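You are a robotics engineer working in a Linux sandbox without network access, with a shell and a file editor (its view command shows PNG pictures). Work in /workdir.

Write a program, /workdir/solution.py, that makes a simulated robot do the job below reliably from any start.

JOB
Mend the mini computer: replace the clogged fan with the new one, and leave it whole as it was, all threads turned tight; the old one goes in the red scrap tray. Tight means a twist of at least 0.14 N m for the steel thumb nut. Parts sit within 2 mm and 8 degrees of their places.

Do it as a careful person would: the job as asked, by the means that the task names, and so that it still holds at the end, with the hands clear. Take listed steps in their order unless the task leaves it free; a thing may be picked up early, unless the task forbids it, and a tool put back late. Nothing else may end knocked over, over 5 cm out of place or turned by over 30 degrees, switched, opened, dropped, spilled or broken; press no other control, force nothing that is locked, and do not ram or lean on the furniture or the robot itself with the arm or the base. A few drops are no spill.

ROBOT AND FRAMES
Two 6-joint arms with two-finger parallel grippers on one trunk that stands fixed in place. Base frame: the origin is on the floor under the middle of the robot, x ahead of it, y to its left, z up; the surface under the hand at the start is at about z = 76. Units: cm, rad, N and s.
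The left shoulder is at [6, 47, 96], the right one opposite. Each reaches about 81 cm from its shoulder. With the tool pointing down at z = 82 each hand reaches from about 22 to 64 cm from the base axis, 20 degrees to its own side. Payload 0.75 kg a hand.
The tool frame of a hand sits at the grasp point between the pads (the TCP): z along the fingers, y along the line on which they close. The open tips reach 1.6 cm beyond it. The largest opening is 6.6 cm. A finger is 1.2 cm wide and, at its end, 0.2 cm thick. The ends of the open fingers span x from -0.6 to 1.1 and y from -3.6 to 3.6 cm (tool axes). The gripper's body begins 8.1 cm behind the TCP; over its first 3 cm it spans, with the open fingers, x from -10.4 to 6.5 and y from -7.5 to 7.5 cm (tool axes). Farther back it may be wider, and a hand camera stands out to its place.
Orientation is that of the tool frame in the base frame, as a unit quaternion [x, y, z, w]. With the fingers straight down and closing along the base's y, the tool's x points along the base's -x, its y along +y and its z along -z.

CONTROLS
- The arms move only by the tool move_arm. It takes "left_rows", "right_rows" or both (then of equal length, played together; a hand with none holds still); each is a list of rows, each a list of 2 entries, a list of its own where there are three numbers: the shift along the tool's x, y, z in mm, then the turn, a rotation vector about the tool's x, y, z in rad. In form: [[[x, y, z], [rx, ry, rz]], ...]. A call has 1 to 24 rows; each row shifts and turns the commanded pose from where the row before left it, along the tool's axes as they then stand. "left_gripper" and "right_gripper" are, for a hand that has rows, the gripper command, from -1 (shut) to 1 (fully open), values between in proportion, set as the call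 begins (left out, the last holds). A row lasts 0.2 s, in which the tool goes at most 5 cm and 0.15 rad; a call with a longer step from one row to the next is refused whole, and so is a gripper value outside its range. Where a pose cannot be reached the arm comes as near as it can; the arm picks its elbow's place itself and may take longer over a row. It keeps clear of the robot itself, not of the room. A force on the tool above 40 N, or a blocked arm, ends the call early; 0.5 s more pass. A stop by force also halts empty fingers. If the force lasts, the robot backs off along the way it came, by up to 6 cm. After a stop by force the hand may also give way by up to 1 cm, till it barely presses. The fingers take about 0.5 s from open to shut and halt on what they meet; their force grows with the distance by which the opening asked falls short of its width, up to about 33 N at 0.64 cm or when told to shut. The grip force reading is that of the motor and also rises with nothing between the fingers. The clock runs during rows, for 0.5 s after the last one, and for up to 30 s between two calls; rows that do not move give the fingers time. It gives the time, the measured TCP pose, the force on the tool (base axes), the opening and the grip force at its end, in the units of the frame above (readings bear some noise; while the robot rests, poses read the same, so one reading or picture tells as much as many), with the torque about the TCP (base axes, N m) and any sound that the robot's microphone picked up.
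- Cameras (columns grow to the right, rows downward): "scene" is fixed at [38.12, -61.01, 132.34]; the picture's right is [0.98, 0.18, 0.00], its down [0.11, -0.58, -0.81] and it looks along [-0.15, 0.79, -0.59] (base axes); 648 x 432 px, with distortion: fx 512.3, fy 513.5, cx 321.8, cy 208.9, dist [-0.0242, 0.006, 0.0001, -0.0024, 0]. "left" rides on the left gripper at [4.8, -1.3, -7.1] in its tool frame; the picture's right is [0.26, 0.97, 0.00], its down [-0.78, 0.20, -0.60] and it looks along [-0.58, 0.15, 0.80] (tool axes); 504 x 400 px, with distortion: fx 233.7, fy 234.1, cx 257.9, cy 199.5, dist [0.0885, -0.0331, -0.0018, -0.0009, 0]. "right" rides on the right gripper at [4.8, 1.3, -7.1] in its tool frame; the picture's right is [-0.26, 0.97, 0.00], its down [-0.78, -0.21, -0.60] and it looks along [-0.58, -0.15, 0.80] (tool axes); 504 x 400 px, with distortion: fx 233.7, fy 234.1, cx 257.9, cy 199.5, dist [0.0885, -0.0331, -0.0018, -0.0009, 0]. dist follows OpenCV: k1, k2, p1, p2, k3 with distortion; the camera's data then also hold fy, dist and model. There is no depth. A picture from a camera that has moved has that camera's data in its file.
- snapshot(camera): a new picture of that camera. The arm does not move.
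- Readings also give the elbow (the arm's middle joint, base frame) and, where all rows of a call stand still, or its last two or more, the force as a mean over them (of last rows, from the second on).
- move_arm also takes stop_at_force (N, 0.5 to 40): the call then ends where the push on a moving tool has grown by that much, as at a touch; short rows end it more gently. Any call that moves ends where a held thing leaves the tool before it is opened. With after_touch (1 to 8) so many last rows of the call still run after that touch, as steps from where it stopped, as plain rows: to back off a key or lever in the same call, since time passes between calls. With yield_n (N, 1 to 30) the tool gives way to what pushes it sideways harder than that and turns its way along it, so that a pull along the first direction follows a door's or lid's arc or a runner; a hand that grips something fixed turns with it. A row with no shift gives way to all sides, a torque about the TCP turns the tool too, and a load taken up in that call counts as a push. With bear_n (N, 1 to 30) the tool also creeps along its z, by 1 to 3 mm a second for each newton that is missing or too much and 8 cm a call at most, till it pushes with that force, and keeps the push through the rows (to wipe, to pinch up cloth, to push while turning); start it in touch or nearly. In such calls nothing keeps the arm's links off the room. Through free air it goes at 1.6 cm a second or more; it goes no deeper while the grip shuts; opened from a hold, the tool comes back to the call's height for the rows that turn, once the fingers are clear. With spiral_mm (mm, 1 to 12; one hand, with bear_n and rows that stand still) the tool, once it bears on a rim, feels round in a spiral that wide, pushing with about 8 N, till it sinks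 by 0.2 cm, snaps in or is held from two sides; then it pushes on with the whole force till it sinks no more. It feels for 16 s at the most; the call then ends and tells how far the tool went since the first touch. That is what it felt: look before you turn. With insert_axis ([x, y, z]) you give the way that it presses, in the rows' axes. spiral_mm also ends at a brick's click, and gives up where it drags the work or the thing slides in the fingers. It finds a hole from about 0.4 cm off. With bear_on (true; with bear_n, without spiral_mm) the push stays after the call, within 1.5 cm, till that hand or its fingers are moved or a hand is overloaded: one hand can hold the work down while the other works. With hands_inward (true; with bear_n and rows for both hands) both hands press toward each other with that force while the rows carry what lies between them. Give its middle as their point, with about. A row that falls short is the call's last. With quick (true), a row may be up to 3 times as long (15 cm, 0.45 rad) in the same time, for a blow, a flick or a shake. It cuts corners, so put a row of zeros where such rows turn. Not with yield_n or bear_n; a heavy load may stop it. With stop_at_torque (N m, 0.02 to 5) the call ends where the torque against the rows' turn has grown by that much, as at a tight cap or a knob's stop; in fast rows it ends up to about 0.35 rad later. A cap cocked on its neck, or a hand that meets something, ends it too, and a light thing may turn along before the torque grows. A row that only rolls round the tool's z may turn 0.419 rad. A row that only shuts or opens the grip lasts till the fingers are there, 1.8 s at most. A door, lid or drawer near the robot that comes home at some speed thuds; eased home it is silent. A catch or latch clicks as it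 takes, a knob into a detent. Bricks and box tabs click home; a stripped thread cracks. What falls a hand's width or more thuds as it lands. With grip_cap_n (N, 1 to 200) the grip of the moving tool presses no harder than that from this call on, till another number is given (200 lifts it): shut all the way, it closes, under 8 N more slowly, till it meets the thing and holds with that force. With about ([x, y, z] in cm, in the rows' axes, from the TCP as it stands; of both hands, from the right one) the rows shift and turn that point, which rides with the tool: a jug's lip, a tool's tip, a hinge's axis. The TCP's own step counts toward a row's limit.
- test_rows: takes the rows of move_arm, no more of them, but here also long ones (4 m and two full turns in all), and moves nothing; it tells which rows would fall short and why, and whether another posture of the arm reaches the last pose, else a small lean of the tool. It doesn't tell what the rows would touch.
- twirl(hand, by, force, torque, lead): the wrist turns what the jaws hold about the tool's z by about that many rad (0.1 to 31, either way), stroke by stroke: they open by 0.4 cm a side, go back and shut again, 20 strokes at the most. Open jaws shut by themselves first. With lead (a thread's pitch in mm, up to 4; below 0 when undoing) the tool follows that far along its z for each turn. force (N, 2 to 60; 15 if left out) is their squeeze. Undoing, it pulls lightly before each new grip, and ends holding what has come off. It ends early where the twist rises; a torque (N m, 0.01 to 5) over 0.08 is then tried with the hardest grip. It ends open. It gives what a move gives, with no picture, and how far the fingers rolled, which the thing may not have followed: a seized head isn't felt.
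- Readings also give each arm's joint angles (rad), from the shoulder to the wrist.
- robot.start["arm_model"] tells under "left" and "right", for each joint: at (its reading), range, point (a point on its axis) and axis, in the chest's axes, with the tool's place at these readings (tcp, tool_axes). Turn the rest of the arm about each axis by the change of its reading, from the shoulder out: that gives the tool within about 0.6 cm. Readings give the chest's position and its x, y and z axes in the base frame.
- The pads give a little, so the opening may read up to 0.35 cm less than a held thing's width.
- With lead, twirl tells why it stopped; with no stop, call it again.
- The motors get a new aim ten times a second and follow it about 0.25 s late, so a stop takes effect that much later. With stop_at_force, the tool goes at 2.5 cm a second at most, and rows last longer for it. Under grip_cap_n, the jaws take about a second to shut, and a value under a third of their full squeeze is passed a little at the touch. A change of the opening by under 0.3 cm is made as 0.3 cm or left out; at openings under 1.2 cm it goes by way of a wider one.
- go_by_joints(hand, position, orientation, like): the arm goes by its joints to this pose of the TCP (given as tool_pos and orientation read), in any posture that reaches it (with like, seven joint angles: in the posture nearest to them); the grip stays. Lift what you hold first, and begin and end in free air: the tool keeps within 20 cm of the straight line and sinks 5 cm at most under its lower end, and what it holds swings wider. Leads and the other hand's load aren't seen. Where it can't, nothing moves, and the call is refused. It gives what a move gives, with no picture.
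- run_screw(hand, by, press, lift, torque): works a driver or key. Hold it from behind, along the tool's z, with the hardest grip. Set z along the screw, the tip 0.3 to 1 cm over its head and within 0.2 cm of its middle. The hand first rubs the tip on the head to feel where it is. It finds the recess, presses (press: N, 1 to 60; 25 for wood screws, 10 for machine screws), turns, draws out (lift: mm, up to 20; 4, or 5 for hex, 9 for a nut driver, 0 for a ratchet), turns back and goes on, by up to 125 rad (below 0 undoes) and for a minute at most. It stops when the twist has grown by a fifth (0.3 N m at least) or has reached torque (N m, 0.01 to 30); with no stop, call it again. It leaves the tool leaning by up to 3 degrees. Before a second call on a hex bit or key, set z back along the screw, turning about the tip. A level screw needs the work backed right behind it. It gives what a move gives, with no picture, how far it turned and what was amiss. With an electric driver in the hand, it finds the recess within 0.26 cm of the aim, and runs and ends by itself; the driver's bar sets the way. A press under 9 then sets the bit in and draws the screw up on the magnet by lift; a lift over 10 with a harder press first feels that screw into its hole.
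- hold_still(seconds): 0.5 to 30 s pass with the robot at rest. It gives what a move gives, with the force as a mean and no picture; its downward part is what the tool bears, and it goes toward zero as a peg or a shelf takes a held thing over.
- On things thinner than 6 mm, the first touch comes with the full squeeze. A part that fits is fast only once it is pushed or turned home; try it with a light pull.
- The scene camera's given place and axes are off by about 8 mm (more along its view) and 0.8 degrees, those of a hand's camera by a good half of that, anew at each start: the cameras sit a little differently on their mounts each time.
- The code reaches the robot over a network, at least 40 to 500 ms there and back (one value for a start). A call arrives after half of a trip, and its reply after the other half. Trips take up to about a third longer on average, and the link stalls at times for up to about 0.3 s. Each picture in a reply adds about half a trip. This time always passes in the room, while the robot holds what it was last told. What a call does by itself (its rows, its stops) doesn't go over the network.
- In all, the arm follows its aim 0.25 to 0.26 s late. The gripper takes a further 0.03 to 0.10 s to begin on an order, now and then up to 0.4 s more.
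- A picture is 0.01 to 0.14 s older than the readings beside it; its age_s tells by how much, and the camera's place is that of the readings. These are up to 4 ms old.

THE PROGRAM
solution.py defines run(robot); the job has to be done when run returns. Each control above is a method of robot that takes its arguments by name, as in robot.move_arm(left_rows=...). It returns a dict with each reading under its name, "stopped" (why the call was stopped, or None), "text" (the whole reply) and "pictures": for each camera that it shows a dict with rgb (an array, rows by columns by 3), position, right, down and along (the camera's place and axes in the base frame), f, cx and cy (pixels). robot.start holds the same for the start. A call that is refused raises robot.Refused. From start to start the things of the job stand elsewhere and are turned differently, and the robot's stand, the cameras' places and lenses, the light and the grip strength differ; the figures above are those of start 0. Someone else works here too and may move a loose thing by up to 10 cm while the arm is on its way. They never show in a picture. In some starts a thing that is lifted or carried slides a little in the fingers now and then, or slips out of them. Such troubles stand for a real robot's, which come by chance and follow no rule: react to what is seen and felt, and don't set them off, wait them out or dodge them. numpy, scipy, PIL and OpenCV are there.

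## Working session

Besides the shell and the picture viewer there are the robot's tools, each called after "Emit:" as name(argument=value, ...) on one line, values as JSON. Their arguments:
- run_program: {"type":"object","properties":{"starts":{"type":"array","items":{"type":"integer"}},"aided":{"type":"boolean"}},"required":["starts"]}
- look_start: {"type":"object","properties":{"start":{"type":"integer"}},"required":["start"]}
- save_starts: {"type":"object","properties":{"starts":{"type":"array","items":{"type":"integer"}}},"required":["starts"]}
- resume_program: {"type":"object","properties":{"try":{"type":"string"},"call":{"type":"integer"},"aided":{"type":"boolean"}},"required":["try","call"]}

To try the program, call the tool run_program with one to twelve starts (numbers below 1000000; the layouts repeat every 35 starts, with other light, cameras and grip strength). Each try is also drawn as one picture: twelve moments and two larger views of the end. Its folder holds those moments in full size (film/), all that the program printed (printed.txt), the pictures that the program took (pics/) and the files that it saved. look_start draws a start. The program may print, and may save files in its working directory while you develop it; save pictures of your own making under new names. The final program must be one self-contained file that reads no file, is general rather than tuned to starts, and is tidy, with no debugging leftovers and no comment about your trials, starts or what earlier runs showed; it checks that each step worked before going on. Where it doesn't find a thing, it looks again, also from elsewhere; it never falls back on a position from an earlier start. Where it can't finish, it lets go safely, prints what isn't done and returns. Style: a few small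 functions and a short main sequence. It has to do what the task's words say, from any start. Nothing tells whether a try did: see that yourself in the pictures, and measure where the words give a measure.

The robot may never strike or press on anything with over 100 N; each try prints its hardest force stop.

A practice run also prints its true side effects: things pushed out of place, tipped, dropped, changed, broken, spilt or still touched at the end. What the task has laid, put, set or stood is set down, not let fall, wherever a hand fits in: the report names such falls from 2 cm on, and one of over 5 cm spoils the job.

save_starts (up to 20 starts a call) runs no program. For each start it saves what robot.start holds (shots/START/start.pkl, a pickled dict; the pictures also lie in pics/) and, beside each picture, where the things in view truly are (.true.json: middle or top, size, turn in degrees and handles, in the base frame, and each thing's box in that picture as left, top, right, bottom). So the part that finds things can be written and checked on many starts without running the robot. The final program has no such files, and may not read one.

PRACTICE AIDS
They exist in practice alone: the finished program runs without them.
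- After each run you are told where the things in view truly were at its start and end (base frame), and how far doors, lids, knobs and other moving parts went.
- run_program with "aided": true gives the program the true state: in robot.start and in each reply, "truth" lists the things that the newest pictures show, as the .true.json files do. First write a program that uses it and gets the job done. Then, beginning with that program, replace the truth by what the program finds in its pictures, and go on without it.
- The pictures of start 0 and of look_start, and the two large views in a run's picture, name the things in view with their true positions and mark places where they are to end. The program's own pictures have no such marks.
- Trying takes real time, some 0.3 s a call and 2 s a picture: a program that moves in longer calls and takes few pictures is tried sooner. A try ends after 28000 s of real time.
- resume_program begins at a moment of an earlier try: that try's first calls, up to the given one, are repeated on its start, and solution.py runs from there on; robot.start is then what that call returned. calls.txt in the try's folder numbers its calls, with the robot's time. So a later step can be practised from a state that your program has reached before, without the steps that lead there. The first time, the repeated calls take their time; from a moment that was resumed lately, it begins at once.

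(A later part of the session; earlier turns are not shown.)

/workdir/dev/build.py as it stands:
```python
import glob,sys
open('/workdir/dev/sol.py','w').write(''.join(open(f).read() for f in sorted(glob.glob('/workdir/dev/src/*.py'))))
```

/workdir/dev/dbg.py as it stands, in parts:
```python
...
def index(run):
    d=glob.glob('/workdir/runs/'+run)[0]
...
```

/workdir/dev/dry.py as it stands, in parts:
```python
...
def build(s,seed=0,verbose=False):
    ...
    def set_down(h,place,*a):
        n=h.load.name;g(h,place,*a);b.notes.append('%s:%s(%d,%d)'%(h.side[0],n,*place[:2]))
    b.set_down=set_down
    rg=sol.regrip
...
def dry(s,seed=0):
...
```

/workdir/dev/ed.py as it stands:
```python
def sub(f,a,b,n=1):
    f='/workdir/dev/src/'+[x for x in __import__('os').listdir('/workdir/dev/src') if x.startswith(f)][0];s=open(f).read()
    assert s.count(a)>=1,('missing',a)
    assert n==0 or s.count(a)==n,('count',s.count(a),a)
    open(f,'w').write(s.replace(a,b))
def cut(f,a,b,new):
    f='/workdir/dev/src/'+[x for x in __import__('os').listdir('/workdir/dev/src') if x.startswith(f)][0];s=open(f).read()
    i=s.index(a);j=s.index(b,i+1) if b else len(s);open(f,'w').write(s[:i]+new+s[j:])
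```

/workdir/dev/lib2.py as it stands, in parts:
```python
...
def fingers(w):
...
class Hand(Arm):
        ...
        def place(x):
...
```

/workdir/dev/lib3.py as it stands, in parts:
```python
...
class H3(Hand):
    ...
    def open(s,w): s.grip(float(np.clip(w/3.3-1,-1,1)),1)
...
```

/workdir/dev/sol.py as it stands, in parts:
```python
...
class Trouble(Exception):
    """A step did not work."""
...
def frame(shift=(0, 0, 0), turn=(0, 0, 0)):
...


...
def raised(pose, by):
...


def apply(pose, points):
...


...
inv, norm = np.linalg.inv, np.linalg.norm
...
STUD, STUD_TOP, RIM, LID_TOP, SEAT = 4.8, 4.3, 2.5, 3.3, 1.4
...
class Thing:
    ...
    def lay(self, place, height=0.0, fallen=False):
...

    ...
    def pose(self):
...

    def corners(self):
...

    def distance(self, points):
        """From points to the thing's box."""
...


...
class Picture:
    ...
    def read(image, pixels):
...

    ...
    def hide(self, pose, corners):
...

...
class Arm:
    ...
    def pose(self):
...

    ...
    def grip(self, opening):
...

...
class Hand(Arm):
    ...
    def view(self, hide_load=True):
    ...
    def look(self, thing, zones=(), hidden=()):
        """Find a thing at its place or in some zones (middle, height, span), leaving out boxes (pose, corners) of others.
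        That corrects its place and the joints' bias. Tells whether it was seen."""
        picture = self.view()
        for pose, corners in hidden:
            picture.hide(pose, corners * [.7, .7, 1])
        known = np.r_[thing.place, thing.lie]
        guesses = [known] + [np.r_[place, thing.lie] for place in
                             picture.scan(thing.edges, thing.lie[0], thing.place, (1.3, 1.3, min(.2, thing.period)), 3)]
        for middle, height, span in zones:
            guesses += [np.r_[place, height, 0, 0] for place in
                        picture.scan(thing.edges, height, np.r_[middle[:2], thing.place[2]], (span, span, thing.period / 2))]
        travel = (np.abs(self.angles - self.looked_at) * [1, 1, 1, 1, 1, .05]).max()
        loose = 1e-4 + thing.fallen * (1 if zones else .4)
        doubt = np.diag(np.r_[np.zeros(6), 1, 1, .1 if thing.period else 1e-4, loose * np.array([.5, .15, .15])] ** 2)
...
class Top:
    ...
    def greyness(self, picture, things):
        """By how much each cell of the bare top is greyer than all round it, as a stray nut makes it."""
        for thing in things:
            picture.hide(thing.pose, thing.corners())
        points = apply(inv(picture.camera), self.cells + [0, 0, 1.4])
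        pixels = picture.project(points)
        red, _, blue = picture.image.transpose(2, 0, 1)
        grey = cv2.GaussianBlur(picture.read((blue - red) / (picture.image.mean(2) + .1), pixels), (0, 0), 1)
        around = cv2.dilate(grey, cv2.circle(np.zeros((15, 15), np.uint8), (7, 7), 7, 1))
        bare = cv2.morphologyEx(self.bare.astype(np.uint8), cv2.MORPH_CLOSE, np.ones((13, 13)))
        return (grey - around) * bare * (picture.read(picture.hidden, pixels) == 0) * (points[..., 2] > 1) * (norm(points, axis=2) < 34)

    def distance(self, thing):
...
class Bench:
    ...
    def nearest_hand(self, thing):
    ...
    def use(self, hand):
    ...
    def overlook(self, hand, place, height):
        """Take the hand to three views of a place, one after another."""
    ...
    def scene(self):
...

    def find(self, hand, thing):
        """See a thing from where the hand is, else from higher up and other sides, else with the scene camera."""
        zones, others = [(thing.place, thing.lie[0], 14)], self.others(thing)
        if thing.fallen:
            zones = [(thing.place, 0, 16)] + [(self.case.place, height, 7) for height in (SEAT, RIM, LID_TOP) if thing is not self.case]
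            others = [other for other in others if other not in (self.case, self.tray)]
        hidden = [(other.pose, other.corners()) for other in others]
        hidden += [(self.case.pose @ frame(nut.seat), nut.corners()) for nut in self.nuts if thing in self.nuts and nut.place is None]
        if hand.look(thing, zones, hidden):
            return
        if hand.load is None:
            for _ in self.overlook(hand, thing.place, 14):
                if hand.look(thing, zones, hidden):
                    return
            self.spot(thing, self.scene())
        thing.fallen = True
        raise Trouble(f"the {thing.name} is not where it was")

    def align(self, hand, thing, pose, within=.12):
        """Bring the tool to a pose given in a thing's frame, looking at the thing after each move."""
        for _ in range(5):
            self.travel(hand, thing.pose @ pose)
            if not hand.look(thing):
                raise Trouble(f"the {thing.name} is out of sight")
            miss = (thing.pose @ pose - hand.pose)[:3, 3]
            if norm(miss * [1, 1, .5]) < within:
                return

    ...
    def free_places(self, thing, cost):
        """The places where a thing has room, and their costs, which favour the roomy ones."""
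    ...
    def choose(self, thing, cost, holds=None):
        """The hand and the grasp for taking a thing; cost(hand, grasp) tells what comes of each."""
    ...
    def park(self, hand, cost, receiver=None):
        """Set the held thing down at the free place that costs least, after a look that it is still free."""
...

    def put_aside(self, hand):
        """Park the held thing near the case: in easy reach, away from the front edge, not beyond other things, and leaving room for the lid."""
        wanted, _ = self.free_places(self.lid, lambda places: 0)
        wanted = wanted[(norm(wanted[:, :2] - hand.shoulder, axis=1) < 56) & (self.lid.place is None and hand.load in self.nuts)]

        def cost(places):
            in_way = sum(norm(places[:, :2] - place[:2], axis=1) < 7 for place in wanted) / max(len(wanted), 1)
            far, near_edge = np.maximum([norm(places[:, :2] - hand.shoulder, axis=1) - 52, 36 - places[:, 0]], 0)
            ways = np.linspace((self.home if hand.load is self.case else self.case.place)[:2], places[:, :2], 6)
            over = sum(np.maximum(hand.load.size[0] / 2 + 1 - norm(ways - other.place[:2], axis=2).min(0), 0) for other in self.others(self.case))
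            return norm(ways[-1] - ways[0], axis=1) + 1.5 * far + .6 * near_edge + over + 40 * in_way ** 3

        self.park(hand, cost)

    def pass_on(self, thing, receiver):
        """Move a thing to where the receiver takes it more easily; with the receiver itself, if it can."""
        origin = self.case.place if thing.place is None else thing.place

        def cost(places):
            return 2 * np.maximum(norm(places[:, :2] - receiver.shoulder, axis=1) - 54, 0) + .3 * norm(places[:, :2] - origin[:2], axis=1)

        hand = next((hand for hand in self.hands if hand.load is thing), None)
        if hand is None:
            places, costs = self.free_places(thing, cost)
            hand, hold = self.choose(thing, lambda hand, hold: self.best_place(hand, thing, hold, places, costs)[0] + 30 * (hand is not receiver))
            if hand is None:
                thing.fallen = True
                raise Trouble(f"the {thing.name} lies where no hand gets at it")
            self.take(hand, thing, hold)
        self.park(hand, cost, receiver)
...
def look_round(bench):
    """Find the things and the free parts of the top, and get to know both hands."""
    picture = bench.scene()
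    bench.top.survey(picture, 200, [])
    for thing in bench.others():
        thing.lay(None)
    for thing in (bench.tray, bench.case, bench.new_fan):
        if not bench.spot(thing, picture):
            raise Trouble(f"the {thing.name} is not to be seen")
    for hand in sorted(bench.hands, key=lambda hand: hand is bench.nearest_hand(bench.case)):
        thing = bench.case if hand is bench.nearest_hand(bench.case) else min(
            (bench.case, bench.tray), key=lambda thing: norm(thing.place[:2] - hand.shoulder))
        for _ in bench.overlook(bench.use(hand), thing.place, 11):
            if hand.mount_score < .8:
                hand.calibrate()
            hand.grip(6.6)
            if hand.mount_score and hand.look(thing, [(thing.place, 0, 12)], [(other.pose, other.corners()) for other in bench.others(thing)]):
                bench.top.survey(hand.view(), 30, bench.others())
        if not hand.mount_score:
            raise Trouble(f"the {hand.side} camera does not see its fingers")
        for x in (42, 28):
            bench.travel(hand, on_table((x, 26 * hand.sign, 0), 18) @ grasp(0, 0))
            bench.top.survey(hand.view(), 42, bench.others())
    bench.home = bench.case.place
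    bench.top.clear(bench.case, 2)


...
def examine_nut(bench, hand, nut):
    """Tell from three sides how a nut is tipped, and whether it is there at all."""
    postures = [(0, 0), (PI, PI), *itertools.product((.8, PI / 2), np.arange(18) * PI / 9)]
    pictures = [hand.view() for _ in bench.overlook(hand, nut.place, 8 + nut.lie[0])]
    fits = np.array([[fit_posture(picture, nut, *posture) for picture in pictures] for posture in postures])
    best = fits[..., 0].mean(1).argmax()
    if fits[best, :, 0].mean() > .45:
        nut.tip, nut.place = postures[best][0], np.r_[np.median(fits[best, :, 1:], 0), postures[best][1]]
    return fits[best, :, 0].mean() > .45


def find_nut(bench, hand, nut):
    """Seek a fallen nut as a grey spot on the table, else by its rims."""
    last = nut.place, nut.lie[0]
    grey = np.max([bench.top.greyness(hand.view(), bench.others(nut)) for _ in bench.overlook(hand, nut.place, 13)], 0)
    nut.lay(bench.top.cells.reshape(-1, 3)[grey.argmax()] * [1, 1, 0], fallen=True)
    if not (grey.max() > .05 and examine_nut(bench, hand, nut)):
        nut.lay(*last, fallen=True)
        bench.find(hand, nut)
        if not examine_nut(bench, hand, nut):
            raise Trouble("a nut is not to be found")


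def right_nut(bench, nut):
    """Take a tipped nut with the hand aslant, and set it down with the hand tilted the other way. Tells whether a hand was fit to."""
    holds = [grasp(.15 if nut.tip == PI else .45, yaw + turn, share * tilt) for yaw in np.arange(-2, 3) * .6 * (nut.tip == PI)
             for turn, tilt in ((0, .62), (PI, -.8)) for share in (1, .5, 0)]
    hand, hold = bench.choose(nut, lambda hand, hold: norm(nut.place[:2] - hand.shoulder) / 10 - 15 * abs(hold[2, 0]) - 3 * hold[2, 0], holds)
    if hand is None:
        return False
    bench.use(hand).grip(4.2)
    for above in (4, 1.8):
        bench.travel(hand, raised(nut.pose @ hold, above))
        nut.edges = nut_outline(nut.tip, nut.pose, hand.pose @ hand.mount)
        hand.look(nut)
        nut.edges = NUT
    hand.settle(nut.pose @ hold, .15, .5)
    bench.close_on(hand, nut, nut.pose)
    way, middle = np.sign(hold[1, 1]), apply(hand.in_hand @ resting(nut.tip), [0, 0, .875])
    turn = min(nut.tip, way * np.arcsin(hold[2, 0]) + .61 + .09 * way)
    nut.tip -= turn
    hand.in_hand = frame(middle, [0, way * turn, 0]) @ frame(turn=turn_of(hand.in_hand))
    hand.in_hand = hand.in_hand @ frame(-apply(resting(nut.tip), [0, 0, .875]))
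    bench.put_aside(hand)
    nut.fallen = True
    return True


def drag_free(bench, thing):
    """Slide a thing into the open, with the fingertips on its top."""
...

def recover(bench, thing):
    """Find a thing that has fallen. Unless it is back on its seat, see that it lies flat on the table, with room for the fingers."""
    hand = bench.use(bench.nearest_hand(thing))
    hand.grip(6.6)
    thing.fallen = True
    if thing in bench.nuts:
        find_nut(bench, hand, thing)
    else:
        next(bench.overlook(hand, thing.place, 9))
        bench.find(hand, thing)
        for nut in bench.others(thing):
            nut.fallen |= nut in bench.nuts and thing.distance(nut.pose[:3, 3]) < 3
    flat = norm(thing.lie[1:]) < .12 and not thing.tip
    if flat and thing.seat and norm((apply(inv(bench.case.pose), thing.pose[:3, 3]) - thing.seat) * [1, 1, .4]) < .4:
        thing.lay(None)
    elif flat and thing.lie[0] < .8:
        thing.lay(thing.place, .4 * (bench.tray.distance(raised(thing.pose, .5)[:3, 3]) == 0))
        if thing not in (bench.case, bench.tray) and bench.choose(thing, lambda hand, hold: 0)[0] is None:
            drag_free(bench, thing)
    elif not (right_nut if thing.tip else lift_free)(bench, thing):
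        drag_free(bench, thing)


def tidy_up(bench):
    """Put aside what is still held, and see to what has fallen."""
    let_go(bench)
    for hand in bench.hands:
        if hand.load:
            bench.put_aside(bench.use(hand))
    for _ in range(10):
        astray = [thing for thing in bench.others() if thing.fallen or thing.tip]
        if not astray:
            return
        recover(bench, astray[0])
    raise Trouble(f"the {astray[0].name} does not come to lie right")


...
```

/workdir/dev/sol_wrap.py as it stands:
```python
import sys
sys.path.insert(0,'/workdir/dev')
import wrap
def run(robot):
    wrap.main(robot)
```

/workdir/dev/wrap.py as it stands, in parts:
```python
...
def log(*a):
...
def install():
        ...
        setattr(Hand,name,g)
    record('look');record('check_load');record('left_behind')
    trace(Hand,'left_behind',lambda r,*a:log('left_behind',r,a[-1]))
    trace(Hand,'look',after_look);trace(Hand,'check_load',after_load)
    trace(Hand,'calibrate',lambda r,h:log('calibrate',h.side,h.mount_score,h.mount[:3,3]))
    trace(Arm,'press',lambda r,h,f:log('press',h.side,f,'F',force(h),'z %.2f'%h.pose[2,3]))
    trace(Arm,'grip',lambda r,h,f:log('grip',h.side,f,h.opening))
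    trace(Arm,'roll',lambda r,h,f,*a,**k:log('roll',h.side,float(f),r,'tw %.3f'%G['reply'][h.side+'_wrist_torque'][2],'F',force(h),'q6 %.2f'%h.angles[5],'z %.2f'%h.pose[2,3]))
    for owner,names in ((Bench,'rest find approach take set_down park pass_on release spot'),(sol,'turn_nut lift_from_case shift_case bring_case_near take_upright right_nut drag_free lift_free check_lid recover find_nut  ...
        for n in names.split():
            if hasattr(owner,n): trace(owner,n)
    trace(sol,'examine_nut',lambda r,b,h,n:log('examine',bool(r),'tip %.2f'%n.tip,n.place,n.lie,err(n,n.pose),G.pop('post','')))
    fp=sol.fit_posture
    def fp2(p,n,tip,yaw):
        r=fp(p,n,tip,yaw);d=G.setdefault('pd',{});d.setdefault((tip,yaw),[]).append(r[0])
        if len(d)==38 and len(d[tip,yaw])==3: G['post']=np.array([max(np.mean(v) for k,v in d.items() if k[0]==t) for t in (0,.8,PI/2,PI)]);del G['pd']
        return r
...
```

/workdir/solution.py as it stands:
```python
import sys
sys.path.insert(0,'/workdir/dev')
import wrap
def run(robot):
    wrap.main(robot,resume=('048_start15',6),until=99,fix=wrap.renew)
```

```bash
cd /workdir/dev; cat > e2.py <<'EOF'
from ed import *
cut('g','    def put_aside','    def pass_on','''    def put_aside(self, hand):
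        """Park the held thing near the case, in easy reach and away from the front edge. The lid's way is kept apart from the nuts."""
        thing, origin = hand.load, (self.home if hand.load is self.case else self.case.place)[:2]
        nuts = [nut.place[:2] for nut in self.nuts if nut.place is not None]

        def closeness(points, ends):
            return np.maximum(10 - norm(np.linspace(origin, ends, 6).reshape(6, -1, 2) - points, axis=2).min(0), 0)

        def cost(places, parked=thing):
            spots = places[:, :2]
            far, near_edge = np.maximum([norm(spots - hand.shoulder, axis=1) - 52, 36 - spots[:, 0]], 0)
            plain = norm(spots - origin, axis=1) + 1.5 * far + .6 * near_edge
            if parked is self.lid:
                return plain + 3 * sum(closeness(nut, spots) for nut in nuts)
            if parked not in self.nuts:
                return plain
            if self.lid.place is not None:
                return plain + 3 * closeness(spots, self.lid.place[:2])
            wanted, costs = self.free_places(self.lid, lambda places: cost(places, self.lid))
            return plain + 3 * sum(closeness(spots, wanted[best, :2]) for best in np.argsort(costs)[:1])

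        self.park(hand, cost)

''')
cut('g','    def find(self, hand, thing):','    def align','''    def search(self, hand, thing):
        """Look for a thing all round its place; for one that has fallen, on the case too."""
        zones, others = [(thing.place, thing.lie[0], 14)], self.others(thing)
        if thing.fallen:
            zones = [(thing.place, 0, 16)] + [(self.case.place, height, 7) for height in (SEAT, RIM, LID_TOP) if thing is not self.case]
            others = [other for other in others if other not in (self.case, self.tray)]
        hidden = [(other.pose, other.corners()) for other in others]
        hidden += [(self.case.pose @ frame(nut.seat), nut.corners()) for nut in self.nuts if thing in self.nuts and nut.place is None]
        return hand.look(thing, zones, hidden)

    def find(self, hand, thing):
        """See a thing from where the hand is, else from higher up and other sides, else with the scene camera."""
        if self.search(hand, thing):
            return
        if hand.load is None:
            if any(self.search(hand, thing) for _ in self.overlook(hand, thing.place, 14)):
                return
            self.spot(thing, self.scene())
        thing.fallen = True
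        raise Trouble(f"the {thing.name} is not where it was")

''')
sub('h','''            if hand.mount_score and hand.look(thing, [(thing.place, 0, 12)], [(other.pose, other.corners()) for other in bench.others(thing)]):''','''            if hand.mount_score and bench.search(hand, thing):''')
cut('h','def find_nut','def right_nut','''def find_nut(bench, hand, nut):
    """Seek a fallen nut at grey spots of the table, where its rims seem to show, and where it was last."""
    last, grey, clues = (nut.place, nut.lie[0]), 0, []
    for _ in bench.overlook(hand, nut.place, 13):
        grey = np.maximum(grey, bench.top.greyness(hand.view(), bench.others(nut)))
        if bench.search(hand, nut):
            clues.append((nut.place, nut.lie[0]))
        nut.lay(*last, fallen=True)
    for rank in (0, 2):
        spot = bench.top.cells.reshape(-1, 3)[grey.argmax()]
        if grey.max() > .05:
            clues.insert(rank, (spot * [1, 1, 0], 0))
        grey *= norm(bench.top.cells - spot, axis=2) > 2.5
    for clue in clues + [(last[0], 0)]:
        nut.lay(*clue, fallen=True)
        if examine_nut(bench, hand, nut):
            return
    raise Trouble("a nut is not to be found")


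''')
sub('h','''    fits = np.array([[fit_posture''','''    for picture, other in itertools.product(pictures, bench.others(nut, bench.case, bench.tray)):
        picture.hide(other.pose, other.corners() * [.7, .7, 1])
    fits = np.array([[fit_posture''')
sub('g','''        grey = cv2.GaussianBlur(picture.read((blue - red) / (picture.image.mean(2) + .1), pixels), (0, 0), 1)
''','''        grey = cv2.GaussianBlur(picture.read((blue - red) / (picture.image.mean(2) + .1) * (1 - picture.hidden), pixels), (0, 0), 1)
''')
cut('h','def recover','def tidy_up','''def recover(bench, thing):
    """Find a thing that has fallen. Unless it is back on its seat, see that it lies flat on the table, with room for the fingers."""
    hand, struck = bench.use(bench.nearest_hand(thing)), []
    hand.grip(6.6)
    thing.fallen = True
    if thing in bench.nuts:
        find_nut(bench, hand, thing)
    else:
        next(bench.overlook(hand, thing.place, 9))
        bench.find(hand, thing)
        struck = [nut for nut in bench.nuts if nut.place is not None and thing.distance(nut.pose[:3, 3]) < 3]
    for nut in struck:
        nut.fallen = True
    flat = norm(thing.lie[1:]) < .12 and not thing.tip
    if flat and thing.seat and norm((apply(inv(bench.case.pose), thing.pose[:3, 3]) - thing.seat) * [1, 1, .4]) < .4:
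        return thing.lay(None)
    if flat and thing.lie[0] < .8:
        thing.lay(thing.place, .4 * (bench.tray.distance(raised(thing.pose, .5)[:3, 3]) == 0))
        if thing in (bench.case, bench.tray) or not struck and bench.choose(thing, lambda hand, hold: 0)[0]:
            return
    if not (right_nut if thing.tip else lift_free)(bench, thing):
        drag_free(bench, thing)


''')
EOF
python e2.py; python build.py
python - <<'EOF'
s=open('/workdir/dev/dry.py').read()
s=s.replace("b.notes.append('%s:%s(%d,%d)'%(h.side[0],n,*place[:2]))","""b.notes.append('%s:%s(%d,%d)'%(h.side[0],n,*place[:2]))
        if n=='lid' and all(x.place is not None for x in b.nuts): b.notes.append('GAP%.0f'%min(norm(np.linspace(b.case.place[:2],place[:2],9)-x.place[:2],axis=1).min() for x in b.nuts))""")
open('/workdir/dev/dry.py','w').write(s)
EOF
python dry.py 1 all > dry1.txt; sed 's/pull[-0-9./]*//; s/old fan/of/g; s/new fan/nf/g' dry1.txt | cut -c1-150
```

```text
0 l l:nut(36,16) l:nut(35,11) l:lid(50,25) GAP10  l:of(38,-4) r:of(39,-14) 
1 l l:nut(36,6) l:nut(34,20) l:lid(45,25) GAP10  l:of(36,-3) r:of(35,-19) 
2 l l:nut(36,6) l:nut(36,26) l:lid(47,23) GAP10  l:of(37,-6) r:of(41,-17) l:nf(37,-1) 
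3 l l:nut(34,3) l:nut(50,16) l:lid(37,21) GAP10  l:of(33,-6) 
4 l l:nut(50,21) l:nut(32,9) l:lid(38,27) GAP10  l:of(39,-4) r:of(35,-15) 
5 l l:nut(46,14) l:nut(46,8) l:lid(35,15) GAP10  l:of(32,-9) r:nf(30,7) 
6 l l:case(42,6) l:nut(48,16) l:nut(41,18) l:lid(33,9) GAP11  l:of(34,-2) r:of(36,-20) l:nf(32,-3) l:case(44,4) 
7 l r:case(36,4) l:nut(50,20) l:nut(46,6) l:lid(38,21) GAP9  l:of(41,-8) r:of(52,-3) l:case(37,-5) 
8 l l:nut(41,25) l:case(43,8) l:nut(40,19) l:lid(51,19) GAP9  l:of(40,-5) r:of(46,-21) l:nf(46,31) 
9 l l:case(42,13) l:nut(33,8) l:nut(32,14) l:lid(40,23) GAP10  l:of(37,-10) 
10 l l:nut(36,26) l:nut(36,-2) l:lid(42,18) GAP10  l:of(52,6) r:nf(43,-3) l:nf(51,26) 
11 l l:nut(48,16) l:nut(45,22) l:lid(34,19) GAP11  l:of(32,-2) r:of(38,-12) 
12 l l:case(48,13) l:nut(50,25) l:nut(36,10) l:lid(40,21) GAP10 l:case(47,12) !scrap of: the hands could not both get at the case where it stood  l:of
13 l l:nut(50,19) l:nut(50,25) l:lid(40,27) GAP10  l:of(37,-7) r:of(37,-18) 
14 l l:case(41,3) l:nut(31,6) l:nut(31,0) l:lid(42,21) GAP10  l:of(30,-6) r:of(35,-15) r:case(43,-1) 
15 l l:nut(45,12) l:nut(45,18) l:lid(34,17) GAP10  l:of(40,-4) r:of(36,-14) l:nf(51,23) {('fit_new_fan', 'left', 'iron'): (-0.5)}
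16 l l:nut(34,4) l:nut(32,10) l:lid(42,21) GAP10  l:of(40,-5) r:of(34,-18) 
17 l l:nut(37,9) l:nut(41,5) l:case(45,13) l:lid(41,27) GAP10  l:of(35,-3) 
18 l l:nut(36,5) l:nut(35,19) l:lid(46,25) GAP10  l:of(38,-6) 
19 l l:nut(48,20) l:nut(32,3) l:lid(36,24) GAP10  l:of(42,-7) r:of(37,-18) l:nf(31,12) 
20 l l:nut(45,24) l:case(44,13) l:nut(37,22) l:lid(34,10) GAP11  l:of(34,-12) 
21 l r:case(32,2) l:nut(46,18) l:nut(41,24) l:lid(35,16) GAP10  l:of(47,6) l:nf(33,25) 
22 l l:nut(46,16) l:nut(46,22) l:lid(36,20) GAP10  l:of(37,-7) 
23 l l:case(32,1) l:nut(45,13) l:nut(46,19) l:lid(35,21) GAP11  l:of(47,0) l:case(34,-2) 
24 l l:nut(34,18) l:nut(39,22) l:lid(45,14) GAP10  l:of(35,-12) r:nf(30,-1) 
25 l l:nut(46,28) l:nut(48,17) l:lid(35,22) GAP7  l:of(30,6) l:nf(33,-3) 
26 l l:nut(47,20) l:nut(33,3) l:lid(35,25) GAP10  l:of(34,-4) r:of(35,-19) l:nf(49,27) {('scrap_old_fan', 'trunk'): 1}
27 l l:nut(35,8) l:nut(52,24) l:lid(40,25) GAP10  l:of(36,-1) r:of(41,-16) l:nf(37,1) 
28 r r:case(41,-9) r:nut(32,-8) r:nut(36,-5) r:lid(43,-23) GAP8  r:of(30,-17) r:case(44,-6) 
29 l l:nut(41,24) l:nut(39,20) l:lid(50,17) GAP10  l:of(49,-4) r:of(43,-12) l:nf(45,30) 
30 l l:nut(48,20) l:nut(33,3) l:lid(36,24) GAP11  l:of(32,-4) r:of(31,-18) l:nf(31,-4) 
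31 l l:case(42,10) l:nut(36,2) l:nut(36,21) l:lid(47,21) GAP10  l:of(37,-5) r:of(40,-14) l:nf(55,27) 
32 l l:nut(32,2) l:nut(31,8) l:lid(42,21) GAP8  l:of(31,-9) r:of(36,-19) l:nf(31,18) 
33 l l:nut(36,4) l:nut(32,17) l:lid(41,23) GAP10  l:of(36,-3) r:of(36,-13) 
34 l l:nut(31,12) l:nut(32,18) l:lid(44,22) GAP10  l:of(36,-6) r:of(35,-17) Traceback (most recent call last):
  File "/workdir/dev/e2.py", line 73, in <module>
    sub('g','''        grey = cv2.GaussianBlur(picture.read((blue - red) / (picture.image.mean(2) + .1), pixels), (0, 0), 1)
    ~~~^^^^^^^^^^^^^^^^^^^^^^^^^^^^^^^^^^^^^^^^^^^^^^^^^^^^^^^^^^^^^^^^^^^^^^^^^^^^^^^^^^^^^^^^^^^^^^^^^^^^^^^^^^^^^^^^^^^^^
    ''','''        grey = cv2.GaussianBlur(picture.read((blue - red) / (picture.image.mean(2) + .1) * (1 - picture.hidden), pixels), (0, 0), 1)
    ^^^^^^^^^^^^^^^^^^^^^^^^^^^^^^^^^^^^^^^^^^^^^^^^^^^^^^^^^^^^^^^^^^^^^^^^^^^^^^^^^^^^^^^^^^^^^^^^^^^^^^^^^^^^^^^^^^^^^^^^^^^^^^^^^^^^^^^^^^^
    ''')
    ^^^^
  File "/workdir/dev/ed.py", line 3, in sub
    assert s.count(a)>=1,('missing',a)
           ^^^^^^^^^^^^^
AssertionError: ('missing', '        grey = cv2.GaussianBlur(picture.read((blue - red) / (picture.image.mean(2) + .1), pixels), (0, 0), 1)\n')
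```

```bash
cd /workdir/dev; python - <<'EOF'
s=open('e2.py').read()
i=s.index("sub('g','''        grey = cv2.Gauss")
open('e3.py','w').write('from ed import *\n'+s[i:].replace("sub('g'","sub('f'",1))
EOF
python e3.py; python build.py; sed -i "s/'rest find approach/'rest find approach/" wrap.py; cat > lg.sh <<'EOF'
# lg.sh RUN FROM TO : condensed log
awk -v a=$2 -v b=$3 '$1>=a && $1<=b' /workdir/runs/$1/log.txt | grep -v "grip \|press \|let_go\|rest \|roll \|  find \|approach\|tidy_up\|release\|park \|${4:-xxxx}" | sed 's/  */ /g; s/\[ /[/g; s/ \]/]/g' | cut -d' ' -f2,4- | cut -c1-${5:-125}
EOF
```

```text
(no output)
```

Emit:
resume_program(try="048_start15", call=412, aided=true)

```text
start 15: the program ran to its end; ended at 1438 s after 417 calls; force stops 0; side effects: none; picture: runs/051_start15/film.png
truly, at the start (base frame, cm): mini computer case middle [35.2, 5.2, 78.1], turned -151.0 degrees; vented lid middle [35.2, 5.2, 78.9], turned -151.0 degrees; new fan middle [48.5, -1.9, 76.5], turned -12.0 degrees; steel thumb nut middle [39.4, 7.5, 80.0], turned -151.0 degrees; steel thumb nut middle [31.0, 2.9, 80.0], turned -151.0 degrees; clogged fan middle [35.2, 5.2, 77.9], turned -151.0 degrees; red scrap tray top [36.0, -14.5, 76.4], turned 91.0 degrees; red scrap tray middle [36.0, -14.5, 77.1], turned 91.0 degrees; empty white reel middle [48.5, -14.5, 77.2], turned -70.0 degrees; kitchen scale tare button middle [57.4, -7.5, 77.9], slid to -0.0 (shut 0.0, open 0.2); mug middle [58.0, -22.0, 80.7], turned -120.0 degrees
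truly, at the end (base frame, cm): mini computer case middle [34.2, 6.8, 78.1], turned -153.0 degrees; vented lid middle [34.3, 6.8, 78.9], turned -153.0 degrees; new fan middle [34.2, 6.8, 77.9], turned -63.0 degrees; steel thumb nut middle [38.5, 9.0, 80.0], turned 47.0 degrees; steel thumb nut middle [30.0, 4.6, 80.0], turned -157.0 degrees; clogged fan middle [36.0, -14.3, 76.9], turned -90.0 degrees; red scrap tray top [36.0, -14.5, 76.4], turned 90.0 degrees; red scrap tray middle [36.0, -14.5, 77.1], turned 90.0 degrees; empty white reel middle [48.5, -14.5, 77.2], turned -70.0 degrees; green practice board middle [54.5, 41.5, 77.4], turned -90.0 degrees; steel board holder middle [54.5, 41.5, 76.7], turned -90.0 degrees; mug middle [58.0, -22.0, 80.7], turned -120.0 degrees; soldering iron middle [61.1, 29.5, 79.9], turned -90.0 degrees; soldering iron rest middle [61.0, 31.0, 78.3], turned -90.0 degrees; kitchen scale tare button middle [57.4, -7.5, 77.9], slid to -0.0 (shut 0.0, open 0.2)
truly, parts that move: kitchen scale tare button slides from 0 (shut) to 2 (open) mm: -0 at the start, -0 to -0 on the way, -0 at the end; top desk drawer slides from 0 (shut) to 360 (open) mm: 0 at the start, 0 to 0 on the way, 0 at the end; middle desk drawer slides from 0 (shut) to 360 (open) mm: 0 at the start, 0 to 0 on the way, 0 at the end
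415 put on lid: the lid lies where no hand gets at it
calls 829 t 1438.0 cpu 43 6:412 7:550 8:700 9:827 10:827
```

```bash
cd /workdir/dev; sh lg.sh 051_start15 0 540 "look left case\|load" | head -50
```

```text
412 === STEP 6 put_on_lid
412 bring_case_near 
414 find left case
415 take_upright lid 
415 pass_on lid left
415 PRINT put on lid: the lid lies where no hand gets at it
418 recover lid
421 look left lid True s 0.86 n 262 [35.84 13.34 0.72] [0. -0. -0.] err [0.44 -0.16 0.] 2.4 tilt 0 tool [0.22 2.36 10.94]
421 lift_free lid
421 take left lid [2.82 0. 1.76]
425 look left lid True s 0.86 n 254 [35.82 13.27 0.72] err [0.42 -0.23 -0.] 2.1 tilt 0 tool [2.84 0.11 7.]
427 look left lid True s 0.88 n 283 [35.79 13.29 0.72] err [0.39 -0.21 0.] 2.0 tilt 0 tool [2.86 0.13 2.97]
429 look left lid True s 0.89 n 271 [35.81 13.3 0.72] err [0.41 -0.2 -0.] 2.1 tilt 0 tool [2.82 -0.05 1.84]
441 set_down left [36. 24. 0.]
448 look left lid True s 0.82 n 283 [36.03 23.87 -0.] err [0.43 -0.33 -0.] 1.9 tilt 0 tool [3.08 -0. 5.48]
448 recover nut
449 find_nut left nut
453 look left nut True s 0.55 n 56 [32.44 15.92 2.62] [-0.07 -0. 0.] err [0.24 -0.08 0.43] 0.0 tilt 44 tool [-0.34 -1.18 14.9
456 look left nut True s 0.60 n 32 [35.84 6.66 2.62] [0.01 -0. 0.02] err [3.64 -9.34 0.51] -0.0 tilt 44 tool [3.96 -4.06 14.5
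460 look left nut True s 0.54 n 35 [36.38 6.82 2.62] [3.29 0.01 0.01] err [4.18 -9.18 3.79] -0.0 tilt 44 tool [2.98 -7.87 11.
467 examine False tip 0.00 [25.75 33. 0.] [0 0 0] err [-6.45 17. 0.5] 0.0 tilt 44 [0.25 0.24 0.34 0.27]
474 examine True tip 0.80 [32.53 15.82 2.44] [-0.07 0. 0.] err [0.33 -0.18 0.43] 0.0 tilt 44 [0.38 0.67 0.42 0.35]
474 right_nut nut
478 look left nut True s 0.75 n 86 [32.49 15.88 2.44] [-0.05 0.01 -0.01] err [0.29 -0.12 0.45] 0.0 tilt 44 tool [-0.44 -0.06 
480 look left nut True s 0.74 n 87 [32.48 15.92 2.44] [-0.02 0.02 -0.01] err [0.28 -0.08 0.48] -0.0 tilt 44 tool [-0.36 0.03 
488 set_down left [47. 19. 0.]
493 recover nut
494 find_nut left nut
498 look left nut True s 0.76 n 57 [46.91 18.91 -0.] [-0.03 0.01 0.01] err [0.51 -0.09 -0.03] -0.0 tilt 0 tool [-2.1 1.49 14.
501 look left nut True s 0.98 n 24 [45.59 12.69 -0.] [0.04 0.03 0.05] err [0.49 -0.31 0.04] -0.0 tilt 0 tool [0.54 3.9 14.47]
505 look left nut True s 0.77 n 56 [47.04 18.8 -0.] [0.06 0. 0.01] err [0.64 -0.2 0.06] 0.0 tilt 0 tool [2.32 1.39 14.24]
512 examine True tip 0.00 [46.82 18.83 0.] [0 0 0] err [0.42 -0.17 0.] -0.0 tilt 0 [0.79 0.4 0.41 0.55]
512 bring_case_near 
513 find left case
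514 take_upright lid 
514 take left lid [-0.38 0. 1.76]
518 look left lid True s 0.89 n 240 [36.25 24.05 0.] err [0.65 -0.15 -0.] 2.0 tilt 0 tool [-0.4 -0.27 7.3]
520 look left lid True s 0.84 n 240 [36.22 24.08 0.] err [0.62 -0.12 -0.] 2.0 tilt 0 tool [-0.3 -0.04 2.97]
522 look left lid True s 0.83 n 236 [36.17 24.11 0.] err [0.57 -0.09 -0.] 2.1 tilt 0 tool [-0.27 -0.05 1.76]
```

```bash
cd /workdir/dev; cat > e2.py <<'EOF'
from ed import *
sub('g','''        hidden = [(other.pose, other.corners()) for other in others]
''','''        hidden = [(other.pose, other.corners() * (1 if other in self.nuts else [.7, .7, 1])) for other in others]
''')
sub('e','''            picture.hide(pose, corners * [.7, .7, 1])
''','''            picture.hide(pose, corners)
''')
EOF
python e2.py; python build.py; cp sol_wrap.py ../solution.py
```

```text
(no output)
```

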